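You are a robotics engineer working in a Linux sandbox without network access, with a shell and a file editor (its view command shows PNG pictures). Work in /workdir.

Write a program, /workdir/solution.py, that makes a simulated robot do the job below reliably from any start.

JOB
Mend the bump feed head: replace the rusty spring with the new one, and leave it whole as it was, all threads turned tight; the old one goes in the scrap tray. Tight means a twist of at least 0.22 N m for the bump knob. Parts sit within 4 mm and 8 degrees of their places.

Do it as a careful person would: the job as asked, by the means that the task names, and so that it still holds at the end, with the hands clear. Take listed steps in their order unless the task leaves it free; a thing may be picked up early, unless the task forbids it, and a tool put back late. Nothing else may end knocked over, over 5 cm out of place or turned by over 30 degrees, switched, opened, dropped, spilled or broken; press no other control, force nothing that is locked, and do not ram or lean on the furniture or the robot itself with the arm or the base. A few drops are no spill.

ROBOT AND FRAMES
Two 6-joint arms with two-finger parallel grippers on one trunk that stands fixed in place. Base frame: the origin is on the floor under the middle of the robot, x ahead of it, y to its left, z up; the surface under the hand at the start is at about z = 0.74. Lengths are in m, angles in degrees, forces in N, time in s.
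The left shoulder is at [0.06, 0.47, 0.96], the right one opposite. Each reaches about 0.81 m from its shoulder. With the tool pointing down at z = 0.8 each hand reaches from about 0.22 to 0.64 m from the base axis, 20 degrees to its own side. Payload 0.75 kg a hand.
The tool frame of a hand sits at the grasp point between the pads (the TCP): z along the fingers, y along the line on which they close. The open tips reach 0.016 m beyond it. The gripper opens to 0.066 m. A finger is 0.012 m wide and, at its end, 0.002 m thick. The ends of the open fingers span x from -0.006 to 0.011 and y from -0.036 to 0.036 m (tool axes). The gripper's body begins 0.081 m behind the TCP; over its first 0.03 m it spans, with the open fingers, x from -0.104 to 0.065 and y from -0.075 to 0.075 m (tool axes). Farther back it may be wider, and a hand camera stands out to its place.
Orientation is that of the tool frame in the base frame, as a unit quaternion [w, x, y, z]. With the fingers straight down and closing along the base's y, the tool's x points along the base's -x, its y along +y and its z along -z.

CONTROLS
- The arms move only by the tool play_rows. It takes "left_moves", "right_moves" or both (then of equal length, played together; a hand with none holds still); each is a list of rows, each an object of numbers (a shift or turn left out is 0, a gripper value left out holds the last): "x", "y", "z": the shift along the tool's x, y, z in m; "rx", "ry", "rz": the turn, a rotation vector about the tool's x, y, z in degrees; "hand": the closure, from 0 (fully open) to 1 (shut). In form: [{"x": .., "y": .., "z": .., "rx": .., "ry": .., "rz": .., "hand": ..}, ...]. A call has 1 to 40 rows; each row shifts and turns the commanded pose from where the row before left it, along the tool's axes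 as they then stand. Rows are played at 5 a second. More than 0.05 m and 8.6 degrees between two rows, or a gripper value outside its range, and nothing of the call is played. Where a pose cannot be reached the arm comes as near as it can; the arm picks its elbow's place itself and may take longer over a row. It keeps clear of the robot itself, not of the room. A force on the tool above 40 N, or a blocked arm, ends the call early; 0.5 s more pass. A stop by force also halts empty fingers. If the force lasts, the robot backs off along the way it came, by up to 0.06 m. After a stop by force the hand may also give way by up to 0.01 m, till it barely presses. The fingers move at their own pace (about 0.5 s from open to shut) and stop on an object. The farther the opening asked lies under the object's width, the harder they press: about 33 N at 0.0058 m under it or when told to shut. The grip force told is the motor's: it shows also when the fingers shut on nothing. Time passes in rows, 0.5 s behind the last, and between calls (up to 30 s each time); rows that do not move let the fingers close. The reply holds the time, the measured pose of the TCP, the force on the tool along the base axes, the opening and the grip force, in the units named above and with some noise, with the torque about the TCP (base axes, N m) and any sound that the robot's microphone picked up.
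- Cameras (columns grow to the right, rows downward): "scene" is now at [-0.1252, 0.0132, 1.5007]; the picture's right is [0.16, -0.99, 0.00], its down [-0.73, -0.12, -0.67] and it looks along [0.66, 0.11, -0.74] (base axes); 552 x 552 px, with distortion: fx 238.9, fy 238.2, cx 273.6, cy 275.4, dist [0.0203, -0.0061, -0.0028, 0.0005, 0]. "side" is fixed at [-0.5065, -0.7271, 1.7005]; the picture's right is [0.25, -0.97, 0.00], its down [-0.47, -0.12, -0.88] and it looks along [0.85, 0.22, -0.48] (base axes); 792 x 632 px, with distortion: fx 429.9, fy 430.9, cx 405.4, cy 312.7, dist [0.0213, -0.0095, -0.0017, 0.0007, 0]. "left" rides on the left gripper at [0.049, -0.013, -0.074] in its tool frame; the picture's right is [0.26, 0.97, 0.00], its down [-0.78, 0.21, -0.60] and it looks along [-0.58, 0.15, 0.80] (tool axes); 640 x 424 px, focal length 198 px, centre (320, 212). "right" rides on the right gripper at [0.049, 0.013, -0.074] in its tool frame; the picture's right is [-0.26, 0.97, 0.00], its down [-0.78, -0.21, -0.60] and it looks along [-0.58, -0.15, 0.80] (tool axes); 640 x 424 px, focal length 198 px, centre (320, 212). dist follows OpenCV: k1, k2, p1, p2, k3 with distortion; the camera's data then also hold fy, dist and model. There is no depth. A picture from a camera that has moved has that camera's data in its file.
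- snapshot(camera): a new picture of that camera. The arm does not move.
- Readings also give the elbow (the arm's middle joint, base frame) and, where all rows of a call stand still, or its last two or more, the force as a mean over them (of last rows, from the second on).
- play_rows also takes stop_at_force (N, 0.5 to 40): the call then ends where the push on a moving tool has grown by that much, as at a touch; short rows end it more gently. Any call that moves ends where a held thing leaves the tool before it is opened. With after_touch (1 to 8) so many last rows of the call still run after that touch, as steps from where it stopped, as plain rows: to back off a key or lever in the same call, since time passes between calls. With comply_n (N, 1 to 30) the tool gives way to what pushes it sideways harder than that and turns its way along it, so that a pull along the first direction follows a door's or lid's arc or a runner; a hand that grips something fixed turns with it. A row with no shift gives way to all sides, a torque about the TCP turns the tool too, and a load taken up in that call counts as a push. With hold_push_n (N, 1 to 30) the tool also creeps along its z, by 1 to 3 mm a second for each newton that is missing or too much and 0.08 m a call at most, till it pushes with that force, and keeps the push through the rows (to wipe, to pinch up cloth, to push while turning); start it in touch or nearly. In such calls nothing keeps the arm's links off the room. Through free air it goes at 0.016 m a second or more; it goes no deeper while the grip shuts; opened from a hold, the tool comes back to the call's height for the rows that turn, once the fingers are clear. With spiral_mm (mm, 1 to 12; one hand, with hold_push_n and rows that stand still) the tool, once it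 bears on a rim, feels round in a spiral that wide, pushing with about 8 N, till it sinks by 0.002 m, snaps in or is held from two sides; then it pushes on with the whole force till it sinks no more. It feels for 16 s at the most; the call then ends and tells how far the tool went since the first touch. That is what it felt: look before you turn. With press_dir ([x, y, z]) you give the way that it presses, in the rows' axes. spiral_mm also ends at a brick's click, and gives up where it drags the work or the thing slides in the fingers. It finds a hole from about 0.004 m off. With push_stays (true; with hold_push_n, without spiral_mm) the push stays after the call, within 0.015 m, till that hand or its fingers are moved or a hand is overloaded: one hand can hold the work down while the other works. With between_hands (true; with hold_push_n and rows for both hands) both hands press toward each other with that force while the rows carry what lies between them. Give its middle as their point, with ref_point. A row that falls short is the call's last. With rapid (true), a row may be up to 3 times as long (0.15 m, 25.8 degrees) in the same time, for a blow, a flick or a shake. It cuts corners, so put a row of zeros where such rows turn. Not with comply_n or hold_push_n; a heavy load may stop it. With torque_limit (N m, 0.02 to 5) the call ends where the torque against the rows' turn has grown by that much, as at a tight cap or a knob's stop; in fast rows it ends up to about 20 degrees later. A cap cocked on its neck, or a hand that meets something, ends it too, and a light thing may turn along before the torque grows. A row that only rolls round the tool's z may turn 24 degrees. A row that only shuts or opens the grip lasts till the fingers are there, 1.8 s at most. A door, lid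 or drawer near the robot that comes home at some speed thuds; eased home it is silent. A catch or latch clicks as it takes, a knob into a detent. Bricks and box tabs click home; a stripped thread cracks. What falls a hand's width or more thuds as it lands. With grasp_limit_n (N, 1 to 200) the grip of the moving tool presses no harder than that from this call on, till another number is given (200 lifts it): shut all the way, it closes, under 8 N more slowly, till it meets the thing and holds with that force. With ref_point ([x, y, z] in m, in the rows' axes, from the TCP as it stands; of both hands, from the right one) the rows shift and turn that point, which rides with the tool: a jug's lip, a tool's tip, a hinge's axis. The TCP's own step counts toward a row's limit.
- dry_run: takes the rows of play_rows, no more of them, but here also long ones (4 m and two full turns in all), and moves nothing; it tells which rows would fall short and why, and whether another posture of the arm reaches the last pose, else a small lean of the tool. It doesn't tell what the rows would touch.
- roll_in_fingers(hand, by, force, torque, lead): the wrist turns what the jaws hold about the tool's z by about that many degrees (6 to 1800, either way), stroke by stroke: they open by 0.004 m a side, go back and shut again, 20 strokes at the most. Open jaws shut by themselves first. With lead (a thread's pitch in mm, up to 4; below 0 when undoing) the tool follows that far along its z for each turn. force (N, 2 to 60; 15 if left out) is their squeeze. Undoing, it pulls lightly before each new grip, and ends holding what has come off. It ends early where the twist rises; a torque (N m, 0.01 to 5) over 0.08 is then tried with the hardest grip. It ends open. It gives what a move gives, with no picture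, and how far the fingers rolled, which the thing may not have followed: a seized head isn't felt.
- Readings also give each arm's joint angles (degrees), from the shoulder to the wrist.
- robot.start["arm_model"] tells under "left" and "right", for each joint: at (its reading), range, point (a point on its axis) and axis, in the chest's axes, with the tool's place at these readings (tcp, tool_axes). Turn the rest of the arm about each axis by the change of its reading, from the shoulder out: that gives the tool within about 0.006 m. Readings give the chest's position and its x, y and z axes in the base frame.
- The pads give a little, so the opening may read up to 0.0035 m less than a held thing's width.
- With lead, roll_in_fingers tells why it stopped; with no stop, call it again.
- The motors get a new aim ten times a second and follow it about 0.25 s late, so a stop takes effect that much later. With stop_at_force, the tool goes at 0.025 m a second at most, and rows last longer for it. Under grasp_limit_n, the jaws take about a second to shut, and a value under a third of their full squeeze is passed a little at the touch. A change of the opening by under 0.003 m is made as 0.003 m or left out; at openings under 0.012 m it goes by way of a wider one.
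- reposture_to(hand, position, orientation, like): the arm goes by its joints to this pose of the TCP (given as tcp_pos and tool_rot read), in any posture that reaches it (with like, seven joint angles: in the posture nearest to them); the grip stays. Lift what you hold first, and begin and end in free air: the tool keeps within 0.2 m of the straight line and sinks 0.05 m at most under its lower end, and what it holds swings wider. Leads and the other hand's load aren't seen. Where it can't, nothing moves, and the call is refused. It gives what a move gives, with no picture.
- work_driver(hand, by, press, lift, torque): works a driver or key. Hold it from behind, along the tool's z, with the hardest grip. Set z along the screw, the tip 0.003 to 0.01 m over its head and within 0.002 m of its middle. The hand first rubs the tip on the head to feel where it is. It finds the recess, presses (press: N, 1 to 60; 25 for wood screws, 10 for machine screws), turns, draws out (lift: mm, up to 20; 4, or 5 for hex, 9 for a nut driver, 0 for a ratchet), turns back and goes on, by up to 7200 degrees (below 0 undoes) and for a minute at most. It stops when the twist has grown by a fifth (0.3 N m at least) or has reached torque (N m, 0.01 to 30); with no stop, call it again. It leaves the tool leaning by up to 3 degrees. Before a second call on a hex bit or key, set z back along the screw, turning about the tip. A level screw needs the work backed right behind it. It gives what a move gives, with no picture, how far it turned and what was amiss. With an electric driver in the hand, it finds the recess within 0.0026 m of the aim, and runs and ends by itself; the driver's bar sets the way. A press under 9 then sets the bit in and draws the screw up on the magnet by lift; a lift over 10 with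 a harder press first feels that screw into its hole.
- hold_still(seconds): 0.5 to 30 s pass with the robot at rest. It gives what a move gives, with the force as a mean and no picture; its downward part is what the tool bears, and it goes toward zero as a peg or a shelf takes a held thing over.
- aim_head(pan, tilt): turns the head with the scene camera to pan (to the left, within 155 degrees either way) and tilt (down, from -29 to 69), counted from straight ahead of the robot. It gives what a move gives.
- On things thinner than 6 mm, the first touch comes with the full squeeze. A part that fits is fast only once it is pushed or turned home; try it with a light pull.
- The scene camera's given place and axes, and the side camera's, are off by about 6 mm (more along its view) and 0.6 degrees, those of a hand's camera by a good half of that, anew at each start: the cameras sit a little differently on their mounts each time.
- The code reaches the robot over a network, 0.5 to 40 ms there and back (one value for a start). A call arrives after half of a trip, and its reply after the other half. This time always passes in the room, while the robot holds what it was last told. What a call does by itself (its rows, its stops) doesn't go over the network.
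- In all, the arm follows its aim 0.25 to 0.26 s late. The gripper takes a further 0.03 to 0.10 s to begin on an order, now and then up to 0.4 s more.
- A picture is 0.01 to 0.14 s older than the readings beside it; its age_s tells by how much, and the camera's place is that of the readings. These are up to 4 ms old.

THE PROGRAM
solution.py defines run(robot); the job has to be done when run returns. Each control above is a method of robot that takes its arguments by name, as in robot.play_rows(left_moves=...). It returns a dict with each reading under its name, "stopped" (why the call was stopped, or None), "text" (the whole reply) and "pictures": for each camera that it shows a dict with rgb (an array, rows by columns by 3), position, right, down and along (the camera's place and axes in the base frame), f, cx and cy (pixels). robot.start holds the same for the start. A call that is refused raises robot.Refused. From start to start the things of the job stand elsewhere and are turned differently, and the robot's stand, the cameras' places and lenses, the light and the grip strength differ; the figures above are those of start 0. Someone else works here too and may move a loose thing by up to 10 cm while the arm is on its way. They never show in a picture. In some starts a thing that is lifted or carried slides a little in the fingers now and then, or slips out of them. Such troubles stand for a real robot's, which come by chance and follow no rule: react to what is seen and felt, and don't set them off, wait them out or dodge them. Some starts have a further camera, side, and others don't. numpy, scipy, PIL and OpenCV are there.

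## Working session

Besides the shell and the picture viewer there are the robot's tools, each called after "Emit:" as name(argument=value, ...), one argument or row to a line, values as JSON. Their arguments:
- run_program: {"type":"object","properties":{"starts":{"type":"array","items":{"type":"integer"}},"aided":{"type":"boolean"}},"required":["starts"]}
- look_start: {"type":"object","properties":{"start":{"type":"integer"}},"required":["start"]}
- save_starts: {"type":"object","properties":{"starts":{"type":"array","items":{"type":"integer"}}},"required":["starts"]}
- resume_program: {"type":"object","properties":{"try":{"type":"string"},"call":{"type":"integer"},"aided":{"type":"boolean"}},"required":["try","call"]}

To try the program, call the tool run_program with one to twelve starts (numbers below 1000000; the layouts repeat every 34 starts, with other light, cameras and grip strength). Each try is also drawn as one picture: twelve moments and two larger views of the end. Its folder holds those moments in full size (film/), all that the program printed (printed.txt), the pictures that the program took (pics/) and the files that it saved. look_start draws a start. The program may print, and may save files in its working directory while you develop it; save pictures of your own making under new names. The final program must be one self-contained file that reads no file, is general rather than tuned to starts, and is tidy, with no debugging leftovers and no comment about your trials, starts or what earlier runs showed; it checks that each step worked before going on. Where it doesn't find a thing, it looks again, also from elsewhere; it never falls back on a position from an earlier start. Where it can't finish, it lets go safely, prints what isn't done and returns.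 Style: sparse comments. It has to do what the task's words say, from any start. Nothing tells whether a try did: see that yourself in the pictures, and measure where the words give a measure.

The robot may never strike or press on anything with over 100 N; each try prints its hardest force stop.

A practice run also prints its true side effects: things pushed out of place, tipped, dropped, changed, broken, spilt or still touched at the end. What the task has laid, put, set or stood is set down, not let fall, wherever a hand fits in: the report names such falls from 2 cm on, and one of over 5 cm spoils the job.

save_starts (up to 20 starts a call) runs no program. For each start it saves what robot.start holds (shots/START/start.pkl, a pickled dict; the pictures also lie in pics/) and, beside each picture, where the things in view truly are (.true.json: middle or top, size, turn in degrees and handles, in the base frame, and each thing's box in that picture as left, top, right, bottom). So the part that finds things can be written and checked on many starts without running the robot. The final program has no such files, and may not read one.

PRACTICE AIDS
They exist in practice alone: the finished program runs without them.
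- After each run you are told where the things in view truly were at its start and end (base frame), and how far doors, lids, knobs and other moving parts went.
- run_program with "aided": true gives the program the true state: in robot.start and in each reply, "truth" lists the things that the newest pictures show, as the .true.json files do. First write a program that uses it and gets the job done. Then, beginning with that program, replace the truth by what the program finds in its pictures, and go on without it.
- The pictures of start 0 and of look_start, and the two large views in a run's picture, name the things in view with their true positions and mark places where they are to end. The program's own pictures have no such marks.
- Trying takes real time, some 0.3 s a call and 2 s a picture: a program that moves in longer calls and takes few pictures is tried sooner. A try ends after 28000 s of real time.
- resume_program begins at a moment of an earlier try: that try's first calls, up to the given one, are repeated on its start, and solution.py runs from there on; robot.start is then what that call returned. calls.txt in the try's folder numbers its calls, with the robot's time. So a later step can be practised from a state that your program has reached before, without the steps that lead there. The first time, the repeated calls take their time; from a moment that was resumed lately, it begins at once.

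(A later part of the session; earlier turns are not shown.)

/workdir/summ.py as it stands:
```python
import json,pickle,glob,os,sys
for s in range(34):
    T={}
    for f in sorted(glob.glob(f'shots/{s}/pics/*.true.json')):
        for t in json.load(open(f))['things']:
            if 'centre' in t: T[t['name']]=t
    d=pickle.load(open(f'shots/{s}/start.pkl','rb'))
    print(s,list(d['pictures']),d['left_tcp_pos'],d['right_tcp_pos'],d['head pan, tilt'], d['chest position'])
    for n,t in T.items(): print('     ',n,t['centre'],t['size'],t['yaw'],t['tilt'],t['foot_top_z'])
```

```bash
cd /workdir; sed -i "s/d\['head pan, tilt'\]/d.get('head pan, tilt')/; s/d\['chest position'\]/d.get('chest position')/" summ.py; python3 summ.py; python3 -c "
import pickle
d=pickle.load(open('shots/5/start.pkl','rb'))
print(d['text']); print(d.keys())
"
```

```text
0 ['scene', 'right', 'left', 'side'] [0.3063, 0.1784, 1.0592] [0.3242, -0.1396, 1.0436] [9.2, 47.9] [-0.0001, -0.0001, 0.9599]
      new spring [0.308, 0.045, 0.753] [0.024, 0.024, 0.026] 14.0 0 [0.74, 0.766]
      head cover [0.42, 0.08, 0.812] [0.109, 0.109, 0.027] -90.0 0 [0.798, 0.825]
      bump knob [0.42, 0.08, 0.841] [0.046, 0.046, 0.023] -90.0 0 [0.829, 0.852]
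      scrap tray [0.44, -0.17, 0.751] [0.13, 0.1, 0.022] -90.0 0 [0.74, 0.762]
      leaflet [0.634, 0.032, 0.873] [0.42, 0.193, 0.265] -99.0 0 [0.74, 1.005]
1 ['scene', 'right', 'left', 'side'] [0.4001, 0.4498, 1.0339] [0.2869, -0.0169, 1.0412] [-1.4, 54.2] [0.0002, -0.0001, 0.96]
      new spring [0.324, 0.281, 0.753] [0.024, 0.024, 0.026] 113.0 0 [0.74, 0.766]
      wound spool [0.37, 0.18, 0.805] [0.082, 0.082, 0.05] -90.0 0 [0.78, 0.829]
      head cover [0.37, 0.18, 0.812] [0.109, 0.109, 0.027] -90.0 0 [0.798, 0.825]
      bump knob [0.37, 0.18, 0.841] [0.046, 0.046, 0.023] -90.0 0 [0.829, 0.852]
      scrap tray [0.39, -0.07, 0.751] [0.13, 0.1, 0.022] -90.0 0 [0.74, 0.762]
      leaflet [0.643, 0.122, 0.873] [0.42, 0.193, 0.265] -90.0 0 [0.74, 1.005]
2 ['scene', 'right', 'left', 'side'] [0.3222, 0.1471, 1.0634] [0.2734, -0.0943, 1.0609] [-3.4, 45.8] [0.0001, 0.0001, 0.96]
      new spring [0.315, -0.104, 0.753] [0.024, 0.024, 0.026] -65.0 0 [0.74, 0.766]
      head cover [0.47, 0.08, 0.812] [0.109, 0.109, 0.027] -90.0 0 [0.798, 0.825]
      bump knob [0.47, 0.08, 0.841] [0.046, 0.046, 0.023] -90.0 0 [0.829, 0.852]
      scrap tray [0.495, -0.05, 0.751] [0.13, 0.1, 0.022] -19.0 0 [0.74, 0.762]
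3 ['scene', 'right', 'left', 'side'] [0.3283, 0.1324, 1.0344] [0.3741, -0.1838, 0.9997] [-0.8, 47.8] [0.0001, -0.0, 0.96]
      new spring [0.448, -0.006, 0.753] [0.024, 0.024, 0.026] 73.0 0 [0.74, 0.766]
      wound spool [0.37, 0.08, 0.805] [0.082, 0.082, 0.05] -90.0 0 [0.78, 0.829]
      head cover [0.37, 0.08, 0.812] [0.109, 0.109, 0.027] -90.0 0 [0.798, 0.825]
      bump knob [0.37, 0.08, 0.841] [0.046, 0.046, 0.023] -90.0 0 [0.829, 0.852]
      scrap tray [0.39, -0.17, 0.751] [0.13, 0.1, 0.022] -90.0 0 [0.74, 0.762]
      leaflet [0.616, 0.011, 0.873] [0.42, 0.193, 0.265] -100.0 0 [0.74, 1.005]
4 ['scene', 'right', 'left', 'side'] [0.2796, 0.2178, 1.1247] [0.3422, -0.0858, 0.9987] [8.4, 58.9] [-0.0001, 0.0001, 0.9602]
      new spring [0.369, 0.234, 0.753] [0.024, 0.024, 0.026] -176.0 0 [0.74, 0.766]
      head cover [0.47, 0.13, 0.812] [0.109, 0.109, 0.027] -90.0 0 [0.798, 0.825]
      bump knob [0.47, 0.13, 0.841] [0.046, 0.046, 0.023] -90.0 0 [0.829, 0.852]
      scrap tray [0.49, -0.12, 0.751] [0.13, 0.1, 0.022] -90.0 0 [0.74, 0.762]
5 ['scene', 'right', 'left', 'side'] [0.3368, 0.3918, 1.0654] [0.2861, -0.0257, 1.0395] None [-0.0001, -0.0002, 0.9599]
      new spring [0.312, 0.134, 0.753] [0.024, 0.024, 0.026] 141.0 0 [0.74, 0.766]
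      head cover [0.42, 0.23, 0.812] [0.109, 0.109, 0.027] -90.0 0 [0.798, 0.825]
      bump knob [0.42, 0.23, 0.841] [0.046, 0.046, 0.023] -90.0 0 [0.829, 0.852]
      scrap tray [0.44, -0.02, 0.751] [0.13, 0.1, 0.022] -90.0 0 [0.74, 0.762]
      leaflet [0.67, 0.33, 0.873] [0.42, 0.193, 0.265] -75.0 0 [0.74, 1.005]
6 ['scene', 'right', 'left', 'side'] [0.3517, 0.2906, 1.0748] [0.3507, -0.0208, 0.9975] [-6.4, 57.8] [-0.0001, 0.0, 0.9601]
      new spring [0.294, 0.148, 0.753] [0.024, 0.024, 0.026] -173.0 0 [0.74, 0.766]
      head cover [0.42, 0.18, 0.812] [0.109, 0.109, 0.027] -90.0 0 [0.798, 0.825]
      bump knob [0.42, 0.18, 0.841] [0.046, 0.046, 0.023] -90.0 0 [0.829, 0.852]
      scrap tray [0.44, -0.07, 0.751] [0.13, 0.1, 0.022] -90.0 0 [0.74, 0.762]
      leaflet [0.676, 0.13, 0.873] [0.42, 0.193, 0.265] -102.0 0 [0.74, 1.005]
7 ['scene', 'right', 'left', 'side'] [0.3469, 0.2333, 1.028] [0.3408, -0.0905, 0.9988] [14.7, 66.0] [0.0001, 0.0, 0.9599]
      new spring [0.485, 0.02, 0.753] [0.024, 0.024, 0.026] -45.0 0 [0.74, 0.766]
      wound spool [0.42, 0.13, 0.805] [0.082, 0.082, 0.05] -90.0 0 [0.78, 0.829]
      head cover [0.42, 0.13, 0.812] [0.109, 0.109, 0.027] -90.0 0 [0.798, 0.825]
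      bump knob [0.42, 0.13, 0.841] [0.046, 0.046, 0.023] -90.0 0 [0.829, 0.852]
      scrap tray [0.347, -0.063, 0.751] [0.13, 0.1, 0.022] -110.0 0 [0.74, 0.762]
      leaflet [0.685, 0.227, 0.873] [0.42, 0.193, 0.265] -98.0 0 [0.74, 1.005]
8 ['scene', 'right', 'left', 'side'] [0.2815, 0.0656, 1.0532] [0.3485, -0.2312, 1.0876] None [-0.0, 0.0, 0.9601]
      new spring [0.366, -0.085, 0.753] [0.024, 0.024, 0.026] -67.0 0 [0.74, 0.766]
      head cover [0.42, 0.03, 0.812] [0.109, 0.109, 0.027] -90.0 0 [0.798, 0.825]
      bump knob [0.42, 0.03, 0.841] [0.046, 0.046, 0.023] -90.0 0 [0.829, 0.852]
      scrap tray [0.44, -0.22, 0.751] [0.13, 0.1, 0.022] -90.0 0 [0.74, 0.762]
      leaflet [0.672, 0.096, 0.873] [0.42, 0.193, 0.265] -74.0 0 [0.74, 1.005]
9 ['scene', 'right', 'left', 'side'] [0.3064, 0.1786, 1.1076] [0.334, -0.1122, 0.9991] [-3.0, 55.0] [0.0001, -0.0001, 0.96]
      new spring [0.31, 0.118, 0.753] [0.024, 0.024, 0.026] -150.0 0 [0.74, 0.766]
      head cover [0.42, 0.08, 0.812] [0.109, 0.109, 0.027] -90.0 0 [0.798, 0.825]
      bump knob [0.42, 0.08, 0.841] [0.046, 0.046, 0.023] -90.0 0 [0.829, 0.852]
      scrap tray [0.44, -0.17, 0.751] [0.13, 0.1, 0.022] -90.0 0 [0.74, 0.762]
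      leaflet [0.67, 0.0, 0.873] [0.42, 0.193, 0.265] -88.0 0 [0.74, 1.005]
10 ['scene', 'right', 'left', 'side'] [0.2944, 0.1976, 1.1276] [0.2848, -0.043, 1.0565] [6.4, 46.2] [0.0001, -0.0, 0.96]
      new spring [0.3, 0.032, 0.753] [0.024, 0.024, 0.026] 86.0 0 [0.74, 0.766]
      head cover [0.37, 0.18, 0.812] [0.109, 0.109, 0.027] -90.0 0 [0.798, 0.825]
      bump knob [0.37, 0.18, 0.841] [0.046, 0.046, 0.023] -90.0 0 [0.829, 0.852]
      scrap tray [0.39, -0.07, 0.751] [0.13, 0.1, 0.022] -90.0 0 [0.74, 0.762]
      leaflet [0.609, 0.211, 0.873] [0.42, 0.193, 0.265] -105.0 0 [0.74, 1.005]
11 ['scene', 'right', 'left', 'side'] [0.3418, 0.2424, 1.0858] [0.3467, -0.0595, 1.0262] [-11.6, 58.8] [-0.0001, 0.0, 0.9599]
      new spring [0.283, 0.009, 0.753] [0.024, 0.024, 0.026] 71.0 0 [0.74, 0.766]
      head cover [0.37, 0.13, 0.812] [0.109, 0.109, 0.027] -90.0 0 [0.798, 0.825]
      bump knob [0.37, 0.13, 0.841] [0.046, 0.046, 0.023] -90.0 0 [0.829, 0.852]
      scrap tray [0.39, -0.12, 0.751] [0.13, 0.1, 0.022] -90.0 0 [0.74, 0.762]
      leaflet [0.632, 0.191, 0.873] [0.42, 0.193, 0.265] -78.0 0 [0.74, 1.005]
12 ['scene', 'right', 'left', 'side'] [0.3545, 0.2216, 1.0595] [0.2823, -0.0566, 1.0402] [-0.7, 52.5] [0.0001, -0.0001, 0.9599]
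      new spring [0.386, -0.008, 0.753] [0.024, 0.024, 0.026] 170.0 0 [0.74, 0.766]
      head cover [0.37, 0.13, 0.812] [0.109, 0.109, 0.027] -90.0 0 [0.798, 0.825]
      bump knob [0.37, 0.13, 0.841] [0.046, 0.046, 0.023] -90.0 0 [0.829, 0.852]
      scrap tray [0.39, -0.12, 0.751] [0.13, 0.1, 0.022] -90.0 0 [0.74, 0.762]
      leaflet [0.591, 0.232, 0.873] [0.42, 0.193, 0.265] -90.0 0 [0.74, 1.005]
13 ['scene', 'right', 'left', 'side'] [0.3014, 0.1854, 1.1139] [0.2816, -0.0618, 1.0585] [3.3, 48.4] [0.0002, -0.0002, 0.9599]
      new spring [0.402, -0.008, 0.753] [0.024, 0.024, 0.026] 157.0 0 [0.74, 0.766]
      head cover [0.37, 0.13, 0.812] [0.109, 0.109, 0.027] -90.0 0 [0.798, 0.825]
      bump knob [0.37, 0.13, 0.841] [0.046, 0.046, 0.023] -90.0 0 [0.829, 0.852]
      scrap tray [0.39, -0.12, 0.751] [0.13, 0.1, 0.022] -90.0 0 [0.74, 0.762]
      leaflet [0.586, 0.225, 0.873] [0.42, 0.193, 0.265] -86.0 0 [0.74, 1.005]
14 ['scene', 'right', 'left', 'side'] [0.3246, 0.1397, 1.0391] [0.2641, -0.1187, 1.0852] [1.0, 63.2] [0.0001, -0.0, 0.96]
      new spring [0.322, -0.182, 0.753] [0.024, 0.024, 0.026] 151.0 0 [0.74, 0.766]
      head cover [0.42, 0.08, 0.812] [0.109, 0.109, 0.027] -90.0 0 [0.798, 0.825]
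      bump knob [0.42, 0.08, 0.841] [0.046, 0.046, 0.023] -90.0 0 [0.829, 0.852]
      scrap tray [0.44, -0.17, 0.751] [0.13, 0.1, 0.022] -90.0 0 [0.74, 0.762]
      leaflet [0.652, 0.026, 0.873] [0.42, 0.193, 0.265] -90.0 0 [0.74, 1.005]
15 ['scene', 'right', 'left', 'side'] [0.3657, 0.2027, 1.023] [0.3293, -0.1269, 1.0422] None [0.0, -0.0, 0.96]
      new spring [0.359, -0.034, 0.753] [0.024, 0.024, 0.026] -124.0 0 [0.74, 0.766]
      head cover [0.42, 0.08, 0.812] [0.109, 0.109, 0.027] -90.0 0 [0.798, 0.825]
      bump knob [0.42, 0.08, 0.841] [0.046, 0.046, 0.023] -90.0 0 [0.829, 0.852]
      scrap tray [0.44, -0.17, 0.751] [0.13, 0.1, 0.022] -90.0 0 [0.74, 0.762]
      leaflet [0.654, 0.131, 0.873] [0.42, 0.193, 0.265] -77.0 0 [0.74, 1.005]
16 ['scene', 'right', 'left', 'side'] [0.3037, 0.1836, 1.1] [0.3294, -0.1269, 0.9993] [7.2, 59.0] [0.0001, 0.0001, 0.9601]
      new spring [0.301, 0.101, 0.753] [0.024, 0.024, 0.026] 154.0 0 [0.74, 0.766]
      head cover [0.42, 0.08, 0.812] [0.109, 0.109, 0.027] -90.0 0 [0.798, 0.825]
      bump knob [0.42, 0.08, 0.841] [0.046, 0.046, 0.023] -90.0 0 [0.829, 0.852]
      scrap tray [0.419, -0.066, 0.751] [0.13, 0.1, 0.022] -101.0 0 [0.74, 0.762]
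      leaflet [0.669, 0.054, 0.873] [0.42, 0.193, 0.265] -74.0 0 [0.74, 1.005]
17 ['scene', 'right', 'left', 'side'] [0.3461, 0.2349, 1.0566] [0.28, -0.0691, 1.0598] [6.0, 53.5] [-0.0, -0.0, 0.9599]
      new spring [0.412, -0.018, 0.753] [0.024, 0.024, 0.026] 110.0 0 [0.74, 0.766]
      head cover [0.37, 0.13, 0.812] [0.109, 0.109, 0.027] -90.0 0 [0.798, 0.825]
      bump knob [0.37, 0.13, 0.841] [0.046, 0.046, 0.023] -90.0 0 [0.829, 0.852]
      scrap tray [0.39, -0.12, 0.751] [0.13, 0.1, 0.022] -90.0 0 [0.74, 0.762]
      leaflet [0.606, 0.063, 0.873] [0.42, 0.193, 0.265] -94.0 0 [0.74, 1.005]
18 ['scene', 'right', 'left', 'side'] [0.3782, 0.2648, 1.0464] [0.3471, -0.0564, 0.9978] [0.8, 54.2] [0.0002, -0.0001, 0.9599]
      new spring [0.445, -0.089, 0.753] [0.024, 0.024, 0.026] 104.0 0 [0.74, 0.766]
      wound spool [0.47, 0.23, 0.805] [0.082, 0.082, 0.05] -90.0 0 [0.78, 0.829]
      head cover [0.47, 0.23, 0.812] [0.109, 0.109, 0.027] -90.0 0 [0.798, 0.825]
      bump knob [0.47, 0.23, 0.841] [0.046, 0.046, 0.023] -90.0 0 [0.829, 0.852]
      scrap tray [0.463, 0.117, 0.751] [0.13, 0.1, 0.022] -180.0 0 [0.74, 0.762]
      leaflet [0.674, 0.116, 0.873] [0.42, 0.193, 0.265] -93.0 0 [0.74, 1.005]
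19 ['scene', 'right', 'left', 'side'] [0.3177, 0.1564, 1.0226] [0.3377, -0.1026, 1.0303] [10.6, 53.2] [0.0001, 0.0001, 0.9602]
      new spring [0.376, 0.025, 0.753] [0.024, 0.024, 0.026] -117.0 0 [0.74, 0.766]
      head cover [0.42, 0.13, 0.812] [0.109, 0.109, 0.027] -90.0 0 [0.798, 0.825]
      bump knob [0.42, 0.13, 0.841] [0.046, 0.046, 0.023] -90.0 0 [0.829, 0.852]
      scrap tray [0.44, -0.12, 0.751] [0.13, 0.1, 0.022] -90.0 0 [0.74, 0.762]
      leaflet [0.687, 0.101, 0.873] [0.42, 0.193, 0.265] -96.0 0 [0.74, 1.005]
20 ['scene', 'right', 'left', 'side'] [0.3466, 0.0677, 1.0196] [0.363, -0.2063, 1.0489] [-15.2, 40.4] [0.0001, 0.0, 0.9602]
      new spring [0.478, 0.077, 0.753] [0.024, 0.024, 0.026] 172.0 0 [0.74, 0.766]
      wound spool [0.47, -0.07, 0.805] [0.082, 0.082, 0.05] -90.0 0 [0.78, 0.829]
      head cover [0.47, -0.07, 0.812] [0.109, 0.109, 0.027] -90.0 0 [0.798, 0.825]
      bump knob [0.47, -0.07, 0.841] [0.046, 0.046, 0.023] -90.0 0 [0.829, 0.852]
      scrap tray [0.485, -0.201, 0.751] [0.13, 0.1, 0.022] 163.0 0 [0.74, 0.762]
      leaflet [0.72, -0.023, 0.873] [0.42, 0.193, 0.265] -81.0 0 [0.74, 1.005]
21 ['scene', 'right', 'left', 'side'] [0.3175, 0.1562, 1.0655] [0.335, -0.1092, 0.9988] [5.7, 49.0] [-0.0001, 0.0, 0.9599]
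      new spring [0.456, -0.011, 0.753] [0.024, 0.024, 0.026] -20.0 0 [0.74, 0.766]
      wound spool [0.42, 0.13, 0.805] [0.082, 0.082, 0.05] -90.0 0 [0.78, 0.829]
      head cover [0.42, 0.13, 0.812] [0.109, 0.109, 0.027] -90.0 0 [0.798, 0.825]
      bump knob [0.42, 0.13, 0.841] [0.046, 0.046, 0.023] -90.0 0 [0.829, 0.852]
      scrap tray [0.344, -0.085, 0.751] [0.13, 0.1, 0.022] 174.0 0 [0.74, 0.762]
      leaflet [0.618, 0.027, 0.873] [0.42, 0.193, 0.265] -87.0 0 [0.74, 1.005]
22 ['scene', 'right', 'left', 'side'] [0.2902, 0.2036, 1.1209] [0.2775, -0.0801, 1.0543] [-2.7, 46.5] [-0.0, 0.0, 0.9601]
      new spring [0.458, 0.146, 0.753] [0.024, 0.024, 0.026] 60.0 0 [0.74, 0.766]
      wound spool [0.37, 0.08, 0.805] [0.082, 0.082, 0.05] -90.0 0 [0.78, 0.829]
      head cover [0.37, 0.08, 0.812] [0.109, 0.109, 0.027] -90.0 0 [0.798, 0.825]
      bump knob [0.37, 0.08, 0.841] [0.046, 0.046, 0.023] -90.0 0 [0.829, 0.852]
      scrap tray [0.39, -0.17, 0.751] [0.13, 0.1, 0.022] -90.0 0 [0.74, 0.762]
      leaflet [0.611, 0.122, 0.873] [0.42, 0.193, 0.265] -93.0 0 [0.74, 1.005]
23 ['scene', 'right', 'left', 'side'] [0.3763, 0.1796, 0.9994] [0.3375, -0.1006, 1.0262] [-12.1, 63.5] [0.0001, -0.0, 0.9599]
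      new spring [0.284, -0.014, 0.753] [0.024, 0.024, 0.026] 144.0 0 [0.74, 0.766]
      head cover [0.37, 0.08, 0.812] [0.109, 0.109, 0.027] -90.0 0 [0.798, 0.825]
      bump knob [0.37, 0.08, 0.841] [0.046, 0.046, 0.023] -90.0 0 [0.829, 0.852]
      scrap tray [0.39, -0.17, 0.751] [0.13, 0.1, 0.022] -90.0 0 [0.74, 0.762]
      leaflet [0.641, 0.056, 0.873] [0.42, 0.193, 0.265] -93.0 0 [0.74, 1.005]
24 ['scene', 'right', 'left', 'side'] [0.4148, 0.2864, 1.038] [0.3503, -0.0264, 0.9978] [9.2, 60.3] [-0.0001, 0.0001, 0.96]
      new spring [0.361, 0.075, 0.753] [0.024, 0.024, 0.026] 148.0 0 [0.74, 0.766]
      wound spool [0.42, 0.18, 0.805] [0.082, 0.082, 0.05] -90.0 0 [0.78, 0.829]
      head cover [0.42, 0.18, 0.812] [0.109, 0.109, 0.027] -90.0 0 [0.798, 0.825]
      bump knob [0.42, 0.18, 0.841] [0.046, 0.046, 0.023] -90.0 0 [0.829, 0.852]
      scrap tray [0.44, -0.07, 0.751] [0.13, 0.1, 0.022] -90.0 0 [0.74, 0.762]
      leaflet [0.614, 0.294, 0.873] [0.42, 0.193, 0.265] -86.0 0 [0.74, 1.005]
25 ['scene', 'right', 'left', 'side'] [0.3529, 0.03, 1.0319] [0.3389, -0.2974, 1.1307] [-20.8, 53.0] [0.0001, -0.0001, 0.9601]
      new spring [0.549, -0.176, 0.753] [0.024, 0.024, 0.026] -135.0 0 [0.74, 0.766]
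      head cover [0.495, -0.099, 0.812] [0.109, 0.109, 0.027] -135.0 0 [0.798, 0.825]
      bump knob [0.495, -0.099, 0.841] [0.046, 0.046, 0.023] -135.0 0 [0.829, 0.852]
      scrap tray [0.352, -0.13, 0.751] [0.13, 0.1, 0.022] 134.0 0 [0.74, 0.762]
      leaflet [0.626, -0.353, 0.873] [0.42, 0.193, 0.265] -141.0 0 [0.74, 1.005]
26 ['scene', 'right', 'left', 'side'] [0.3647, 0.2971, 1.1066] [0.287, 0.0038, 0.9976] [0.9, 62.3] [-0.0001, -0.0001, 0.9601]
      new spring [0.302, 0.173, 0.753] [0.024, 0.024, 0.026] 4.0 0 [0.74, 0.766]
      head cover [0.42, 0.18, 0.812] [0.109, 0.109, 0.027] -90.0 0 [0.798, 0.825]
      bump knob [0.42, 0.18, 0.841] [0.046, 0.046, 0.023] -90.0 0 [0.829, 0.852]
      scrap tray [0.432, 0.035, 0.751] [0.13, 0.1, 0.022] -47.0 0 [0.74, 0.762]
      leaflet [0.651, 0.149, 0.873] [0.42, 0.193, 0.265] -92.0 0 [0.74, 1.005]
27 ['scene', 'right', 'left', 'side'] [0.3706, 0.1935, 1.0266] [0.3786, -0.1745, 0.9996] [-11.2, 49.9] [0.0, -0.0002, 0.96]
      new spring [0.49, 0.15, 0.753] [0.024, 0.024, 0.026] 130.0 0 [0.74, 0.766]
      head cover [0.42, 0.03, 0.812] [0.109, 0.109, 0.027] -90.0 0 [0.798, 0.825]
      bump knob [0.42, 0.03, 0.841] [0.046, 0.046, 0.023] -90.0 0 [0.829, 0.852]
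      scrap tray [0.44, -0.22, 0.751] [0.13, 0.1, 0.022] -90.0 0 [0.74, 0.762]
      leaflet [0.695, -0.009, 0.873] [0.42, 0.193, 0.265] -95.0 0 [0.74, 1.005]
28 ['scene', 'right', 'left', 'side'] [0.3059, 0.1784, 1.0715] [0.3255, -0.1365, 1.027] [-9.6, 54.7] [-0.0001, 0.0001, 0.96]
      new spring [0.314, 0.018, 0.753] [0.024, 0.024, 0.026] -89.0 0 [0.74, 0.766]
      head cover [0.42, 0.08, 0.812] [0.109, 0.109, 0.027] -90.0 0 [0.798, 0.825]
      bump knob [0.42, 0.08, 0.841] [0.046, 0.046, 0.023] -90.0 0 [0.829, 0.852]
      scrap tray [0.44, -0.17, 0.751] [0.13, 0.1, 0.022] -90.0 0 [0.74, 0.762]
      leaflet [0.69, 0.165, 0.873] [0.42, 0.193, 0.265] -75.0 0 [0.74, 1.005]
29 ['scene', 'right', 'left', 'side'] [0.2949, 0.1975, 1.1065] [0.3498, -0.0351, 0.9977] [6.0, 61.8] [0.0002, -0.0001, 0.9601]
      new spring [0.35, 0.067, 0.753] [0.024, 0.024, 0.026] 26.0 0 [0.74, 0.766]
      wound spool [0.37, 0.18, 0.805] [0.082, 0.082, 0.05] -90.0 0 [0.78, 0.829]
      head cover [0.37, 0.18, 0.812] [0.109, 0.109, 0.027] -90.0 0 [0.798, 0.825]
      bump knob [0.37, 0.18, 0.841] [0.046, 0.046, 0.023] -90.0 0 [0.829, 0.852]
      scrap tray [0.39, -0.07, 0.751] [0.13, 0.1, 0.022] -90.0 0 [0.74, 0.762]
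      leaflet [0.606, 0.147, 0.873] [0.42, 0.193, 0.265] -91.0 0 [0.74, 1.005]
30 ['scene', 'right', 'left', 'side'] [0.3659, 0.2018, 1.0212] [0.2729, -0.0964, 1.0734] [10.1, 52.6] [-0.0, 0.0001, 0.9597]
      new spring [0.287, 0.003, 0.753] [0.024, 0.024, 0.026] 34.0 0 [0.74, 0.766]
      head cover [0.37, 0.13, 0.812] [0.109, 0.109, 0.027] -90.0 0 [0.798, 0.825]
      bump knob [0.37, 0.13, 0.841] [0.046, 0.046, 0.023] -90.0 0 [0.829, 0.852]
      leaflet [0.568, 0.012, 0.873] [0.42, 0.193, 0.265] -86.0 0 [0.74, 1.005]
      scrap tray [0.39, -0.12, 0.751] [0.13, 0.1, 0.022] -90.0 0 [0.74, 0.762]
31 ['scene', 'right', 'left', 'side'] [0.353, 0.3395, 1.1314] [0.2877, -0.0029, 1.0541] None [0.0001, -0.0001, 0.9599]
      new spring [0.529, 0.285, 0.753] [0.024, 0.024, 0.026] -131.0 0 [0.74, 0.766]
      head cover [0.47, 0.18, 0.812] [0.109, 0.109, 0.027] -90.0 0 [0.798, 0.825]
      bump knob [0.47, 0.18, 0.841] [0.046, 0.046, 0.023] -90.0 0 [0.829, 0.852]
      scrap tray [0.49, -0.07, 0.751] [0.13, 0.1, 0.022] -90.0 0 [0.74, 0.762]
32 ['scene', 'right', 'left', 'side'] [0.338, 0.2466, 1.087] [0.3351, -0.1097, 0.9988] [-9.1, 66.5] [-0.0001, 0.0001, 0.9601]
      new spring [0.285, -0.01, 0.753] [0.024, 0.024, 0.026] -165.0 0 [0.74, 0.766]
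      wound spool [0.37, 0.13, 0.805] [0.082, 0.082, 0.05] -90.0 0 [0.78, 0.829]
      head cover [0.37, 0.13, 0.812] [0.109, 0.109, 0.027] -90.0 0 [0.798, 0.825]
      bump knob [0.37, 0.13, 0.841] [0.046, 0.046, 0.023] -90.0 0 [0.829, 0.852]
      scrap tray [0.39, -0.12, 0.751] [0.13, 0.1, 0.022] -90.0 0 [0.74, 0.762]
      leaflet [0.638, 0.068, 0.873] [0.42, 0.193, 0.265] -100.0 0 [0.74, 1.005]
33 ['scene', 'right', 'left', 'side'] [0.326, 0.3863, 1.037] [0.3953, -0.4706, 1.0342] None [-0.0001, 0.0001, 0.9601]
      new spring [0.364, 0.372, 0.753] [0.024, 0.024, 0.026] 26.0 0 [0.74, 0.766]
      head cover [0.37, 0.23, 0.812] [0.109, 0.109, 0.027] -90.0 0 [0.798, 0.825]
      bump knob [0.37, 0.23, 0.841] [0.046, 0.046, 0.023] -90.0 0 [0.829, 0.852]
      leaflet [0.651, 0.219, 0.873] [0.42, 0.193, 0.265] -85.0 0 [0.74, 1.005]
t: 0.0
left_tcp_pos: [0.3368, 0.3918, 1.0654]
left_tool_rot: [-0.009, -0.001, 1.0, 0.003]
left_contact_force: [-1.0, -0.1, 0.2]
left_ft_torque: [-0.05, -0.03, -0.02]
left_finger_gap: 0.0659
left_finger_force: 0.2
left_joint angles: [15.9, -12.9, 0.0, 103.0, -0.1, 91.0, 15.9]
left_elbow: [0.052, 0.4719, 1.2661]
right_tcp_pos: [0.2861, -0.0257, 1.0395]
right_tool_rot: [-0.005, -0.004, 1.0, -0.01]
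right_contact_force: [0.3, 0.6, 0.2]
right_ft_torque: [0.01, -0.02, 0.01]
right_finger_gap: 0.0659
right_finger_force: 0.1
right_joint angles: [63.0, 31.7, 0.0, 47.7, 0.1, 101.9, 62.4]
right_elbow: [0.1548, -0.2839, 1.184]
chest position: [-0.0001, -0.0002, 0.9599]
chest axes: [[1.0, 0.0, 0.0], [0.0, 1.0, 0.0], [0.0, 0.0, 1.0]]
dict_keys(['stopped', 'text', 't', 'left_tcp_pos', 'left_tool_rot', 'left_contact_force', 'left_ft_torque', 'left_finger_gap', 'left_finger_force', 'left_joint angles', 'left_elbow', 'right_tcp_pos', 'right_tool_rot', 'right_contact_force', 'right_ft_torque', 'right_finger_gap', 'right_finger_force', 'right_joint angles', 'right_elbow', 'chest position', 'chest axes', 'pictures', 'arm_model'])
```

```bash
cd /workdir; mkdir -p v; cat > mont.py <<'E'
import pickle,cv2,numpy as np
for cam,sz,nc in (('scene',(400,400),4),):
  for g in range(3):
    ims=[]
    for s in range(g*12,min(34,g*12+12)):
        d=pickle.load(open(f'shots/{s}/start.pkl','rb'))
        p=d['pictures'][cam]
        im=cv2.resize(p['rgb'][:,:,::-1],sz,interpolation=cv2.INTER_AREA)
        cv2.putText(im,str(s),(5,25),0,0.9,(0,255,255),2)
        ims.append(im)
        print(s,p['rgb'].shape,p['position'],p['along'],p['f'],p.get('dist'),p.get('model'), d['pictures']['left']['f'],d['pictures']['left']['rgb'].shape,d['pictures']['side']['position'])
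    while len(ims)%nc: ims.append(np.zeros_like(ims[0]))
    cv2.imwrite(f'v/m_{cam}{g}.png',np.vstack([np.hstack(ims[i:i+nc]) for i in range(0,len(ims),nc)]))
E
python3 mont.py
```

```text
0 (552, 552, 3) [-0.1252  0.0132  1.5007] [ 0.6624  0.1075 -0.7414] 238.9 [ 0.0203 -0.0061 -0.0028  0.0005  0.    ] radial 198.3 (424, 640, 3) [-0.5065 -0.7271  1.7005]
1 (552, 552, 3) [-0.1307 -0.0019  1.4919] [ 0.5853 -0.0144 -0.8107] 283.9 [ 0.0203 -0.0061 -0.0028  0.0005  0.    ] radial 198.3 (424, 640, 3) [-1.32   -1.772   2.2469]
2 (552, 552, 3) [-0.1224 -0.005   1.5036] [ 0.6955 -0.0406 -0.7174] 270.9 [ 0.0203 -0.0061 -0.0028  0.0005  0.    ] radial 198.3 (424, 640, 3) [-0.4352 -1.4182  2.3139]
3 (552, 552, 3) [-1.2420e-01 -1.3000e-03  1.5008e+00] [ 0.6714 -0.0097 -0.741 ] 225.3 [ 0.0203 -0.0061 -0.0028  0.0005  0.    ] radial 198.3 (424, 640, 3) [-1.1672 -2.2069  2.3239]
4 (552, 552, 3) [-0.1368  0.0103  1.4859] [ 0.5111  0.0753 -0.8562] 260.7 [ 0.0203 -0.0061 -0.0028  0.0005  0.    ] radial 198.3 (424, 640, 3) [-0.533  -0.6402  1.6344]
5 (552, 552, 3) [-0.234   0.451   2.2251] [ 0.6582 -0.309  -0.6865] 406.3 [ 0.0203 -0.0061 -0.0028  0.0005  0.    ] radial 198.3 (424, 640, 3) [ 0.9117 -4.3246  2.2271]
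6 (552, 552, 3) [-0.1352 -0.0081  1.4872] [ 0.5297 -0.0596 -0.8461] 219.5 [ 0.0203 -0.0061 -0.0028  0.0005  0.    ] radial 198.3 (424, 640, 3) [ 0.7808 -4.5338  2.159 ]
7 (552, 552, 3) [-0.1472  0.0158  1.4777] [ 0.3941  0.1036 -0.9132] 227.4 [ 0.0203 -0.0061 -0.0028  0.0005  0.    ] radial 198.3 (424, 640, 3) [ 1.0876 -4.2699  2.3226]
8 (552, 552, 3) [-1.5043  0.7276  1.7015] [ 0.8949 -0.377  -0.2389] 737.6 [ 0.0203 -0.0061 -0.0028  0.0005  0.    ] radial 198.3 (424, 640, 3) [-0.3528  0.1032  1.8992]
9 (552, 552, 3) [-0.1316 -0.004   1.4909] [ 0.573  -0.0299 -0.819 ] 244.2 [ 0.0203 -0.0061 -0.0028  0.0005  0.    ] radial 198.3 (424, 640, 3) [-0.7277 -0.253   1.8245]
10 (552, 552, 3) [-0.1231  0.0093  1.5031] [ 0.6873  0.0768 -0.7223] 240.1 [ 0.0203 -0.0061 -0.0028  0.0005  0.    ] radial 198.3 (424, 640, 3) [-1.7231 -2.0032  2.2423]
11 (552, 552, 3) [-0.1374 -0.0142  1.4859] [ 0.5069 -0.1039 -0.8557] 243.5 [ 0.0203 -0.0061 -0.0028  0.0005  0.    ] radial 198.3 (424, 640, 3) [ 5.6357 -4.0497  1.8989]
12 (552, 552, 3) [-1.2890e-01 -1.0000e-03  1.4941e+00] [ 0.6084 -0.0071 -0.7936] 282.8 [ 0.0203 -0.0061 -0.0028  0.0005  0.    ] radial 198.3 (424, 640, 3) [ 0.8729 -4.2828  2.0072]
13 (552, 552, 3) [-0.1248  0.0046  1.4999] [ 0.6625  0.0382 -0.7481] 241.9 [ 0.0203 -0.0061 -0.0028  0.0005  0.    ] radial 198.3 (424, 640, 3) [0.8848 1.5018 1.5292]
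14 (552, 552, 3) [-1.4150e-01  1.2000e-03  1.4807e+00] [ 0.4514  0.0083 -0.8923] 283.5 [ 0.0203 -0.0061 -0.0028  0.0005  0.    ] radial 198.3 (424, 640, 3) [0.8696 1.6659 1.9835]
15 (552, 552, 3) [-0.3873 -0.3094  1.5942] [ 0.8962  0.0369 -0.4421] 365.4 [ 0.0203 -0.0061 -0.0028  0.0005  0.    ] radial 198.3 (424, 640, 3) [1.4219 1.655  1.5949]
16 (552, 552, 3) [-0.1368  0.0089  1.4857] [ 0.5106  0.0644 -0.8574] 235.7 [ 0.0203 -0.0061 -0.0028  0.0005  0.    ] radial 198.3 (424, 640, 3) [-0.2278  0.1223  2.3383]
17 (552, 552, 3) [-0.1303  0.0082  1.4929] [ 0.5919  0.0627 -0.8036] 228.9 [ 0.0203 -0.0061 -0.0028  0.0005  0.    ] radial 198.3 (424, 640, 3) [0.7485 1.1656 1.9482]
18 (552, 552, 3) [-1.3070e-01  9.0000e-04  1.4918e+00] [ 0.5843  0.0079 -0.8115] 275.7 [ 0.0203 -0.0061 -0.0028  0.0005  0.    ] radial 198.3 (424, 640, 3) [-0.172   0.1177  1.7471]
19 (552, 552, 3) [-0.1308  0.0142  1.4933] [ 0.5891  0.11   -0.8005] 263.0 [ 0.0203 -0.0061 -0.0028  0.0005  0.    ] radial 198.3 (424, 640, 3) [-1.2071 -1.9869  2.2102]
20 (552, 552, 3) [-0.1209 -0.0235  1.5119] [ 0.7347 -0.2002 -0.6481] 217.6 [ 0.0203 -0.0061 -0.0028  0.0005  0.    ] radial 198.3 (424, 640, 3) [-0.8505  0.3114  1.661 ]
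21 (552, 552, 3) [-0.1256  0.008   1.499 ] [ 0.6532  0.0648 -0.7544] 281.9 [ 0.0203 -0.0061 -0.0028  0.0005  0.    ] radial 198.3 (424, 640, 3) [1.3442 1.6126 1.5717]
22 (552, 552, 3) [-0.1229 -0.004   1.5027] [ 0.688  -0.0318 -0.725 ] 236.1 [ 0.0203 -0.0061 -0.0028  0.0005  0.    ] radial 198.3 (424, 640, 3) [-0.7022  0.0377  1.6339]
23 (552, 552, 3) [-0.1433 -0.0137  1.4803] [ 0.4357 -0.0935 -0.8952] 262.0 [ 0.0203 -0.0061 -0.0028  0.0005  0.    ] radial 198.3 (424, 640, 3) [-0.3787 -0.1831  1.6614]
24 (552, 552, 3) [-0.1387  0.011   1.4841] [ 0.4886  0.0793 -0.8689] 257.6 [ 0.0203 -0.0061 -0.0028  0.0005  0.    ] radial 198.3 (424, 640, 3) [0.7875 1.8179 1.8474]
25 (552, 552, 3) [-0.1344 -0.0276  1.4934] [ 0.5623 -0.214  -0.7988] 219.1 [ 0.0203 -0.0061 -0.0028  0.0005  0.    ] radial 198.3 (424, 640, 3) [1.6564 0.3713 1.9832]
26 (552, 552, 3) [-1.4030e-01  1.0000e-03  1.4817e+00] [ 0.4645  0.0072 -0.8855] 274.5 [ 0.0203 -0.0061 -0.0028  0.0005  0.    ] radial 198.3 (424, 640, 3) [ 0.7514 -4.172   1.9686]
27 (552, 552, 3) [-0.1276 -0.0157  1.4978] [ 0.6318 -0.1246 -0.7651] 238.4 [ 0.0203 -0.0061 -0.0028  0.0005  0.    ] radial 198.3 (424, 640, 3) [1.3948 1.5402 1.6804]
28 (552, 552, 3) [-0.1323 -0.0126  1.4911] [ 0.5693 -0.0961 -0.8165] 275.0 [ 0.0203 -0.0061 -0.0028  0.0005  0.    ] radial 198.3 (424, 640, 3) [0.3109 0.9777 2.1995]
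29 (552, 552, 3) [-0.1401  0.0071  1.4823] [ 0.4698  0.0497 -0.8814] 261.3 [ 0.0203 -0.0061 -0.0028  0.0005  0.    ] radial 198.3 (424, 640, 3) [0.8605 1.3072 1.9755]
30 (552, 552, 3) [-0.1301  0.0135  1.494 ] [ 0.5979  0.1062 -0.7945] 231.8 [ 0.0203 -0.0061 -0.0028  0.0005  0.    ] radial 198.3 (424, 640, 3) [ 0.1092 -3.5137  2.0978]
31 (552, 552, 3) [-0.2905  0.2126  1.632 ] [ 0.874  -0.1976 -0.444 ] 486.2 [ 0.0203 -0.0061 -0.0028  0.0005  0.    ] radial 198.3 (424, 640, 3) [ 3.9304 -4.5867  2.3188]
32 (552, 552, 3) [-0.1465 -0.0097  1.4771] [ 0.3945 -0.063  -0.9167] 230.7 [ 0.0203 -0.0061 -0.0028  0.0005  0.    ] radial 198.3 (424, 640, 3) [-0.3118  0.5472  1.9314]
33 (552, 552, 3) [-0.4098 -0.3445  2.0657] [ 0.7973  0.0831 -0.5978] 297.6 [ 0.0203 -0.0061 -0.0028  0.0005  0.    ] radial 198.3 (424, 640, 3) [ 4.9154 -5.5033  2.3228]
```

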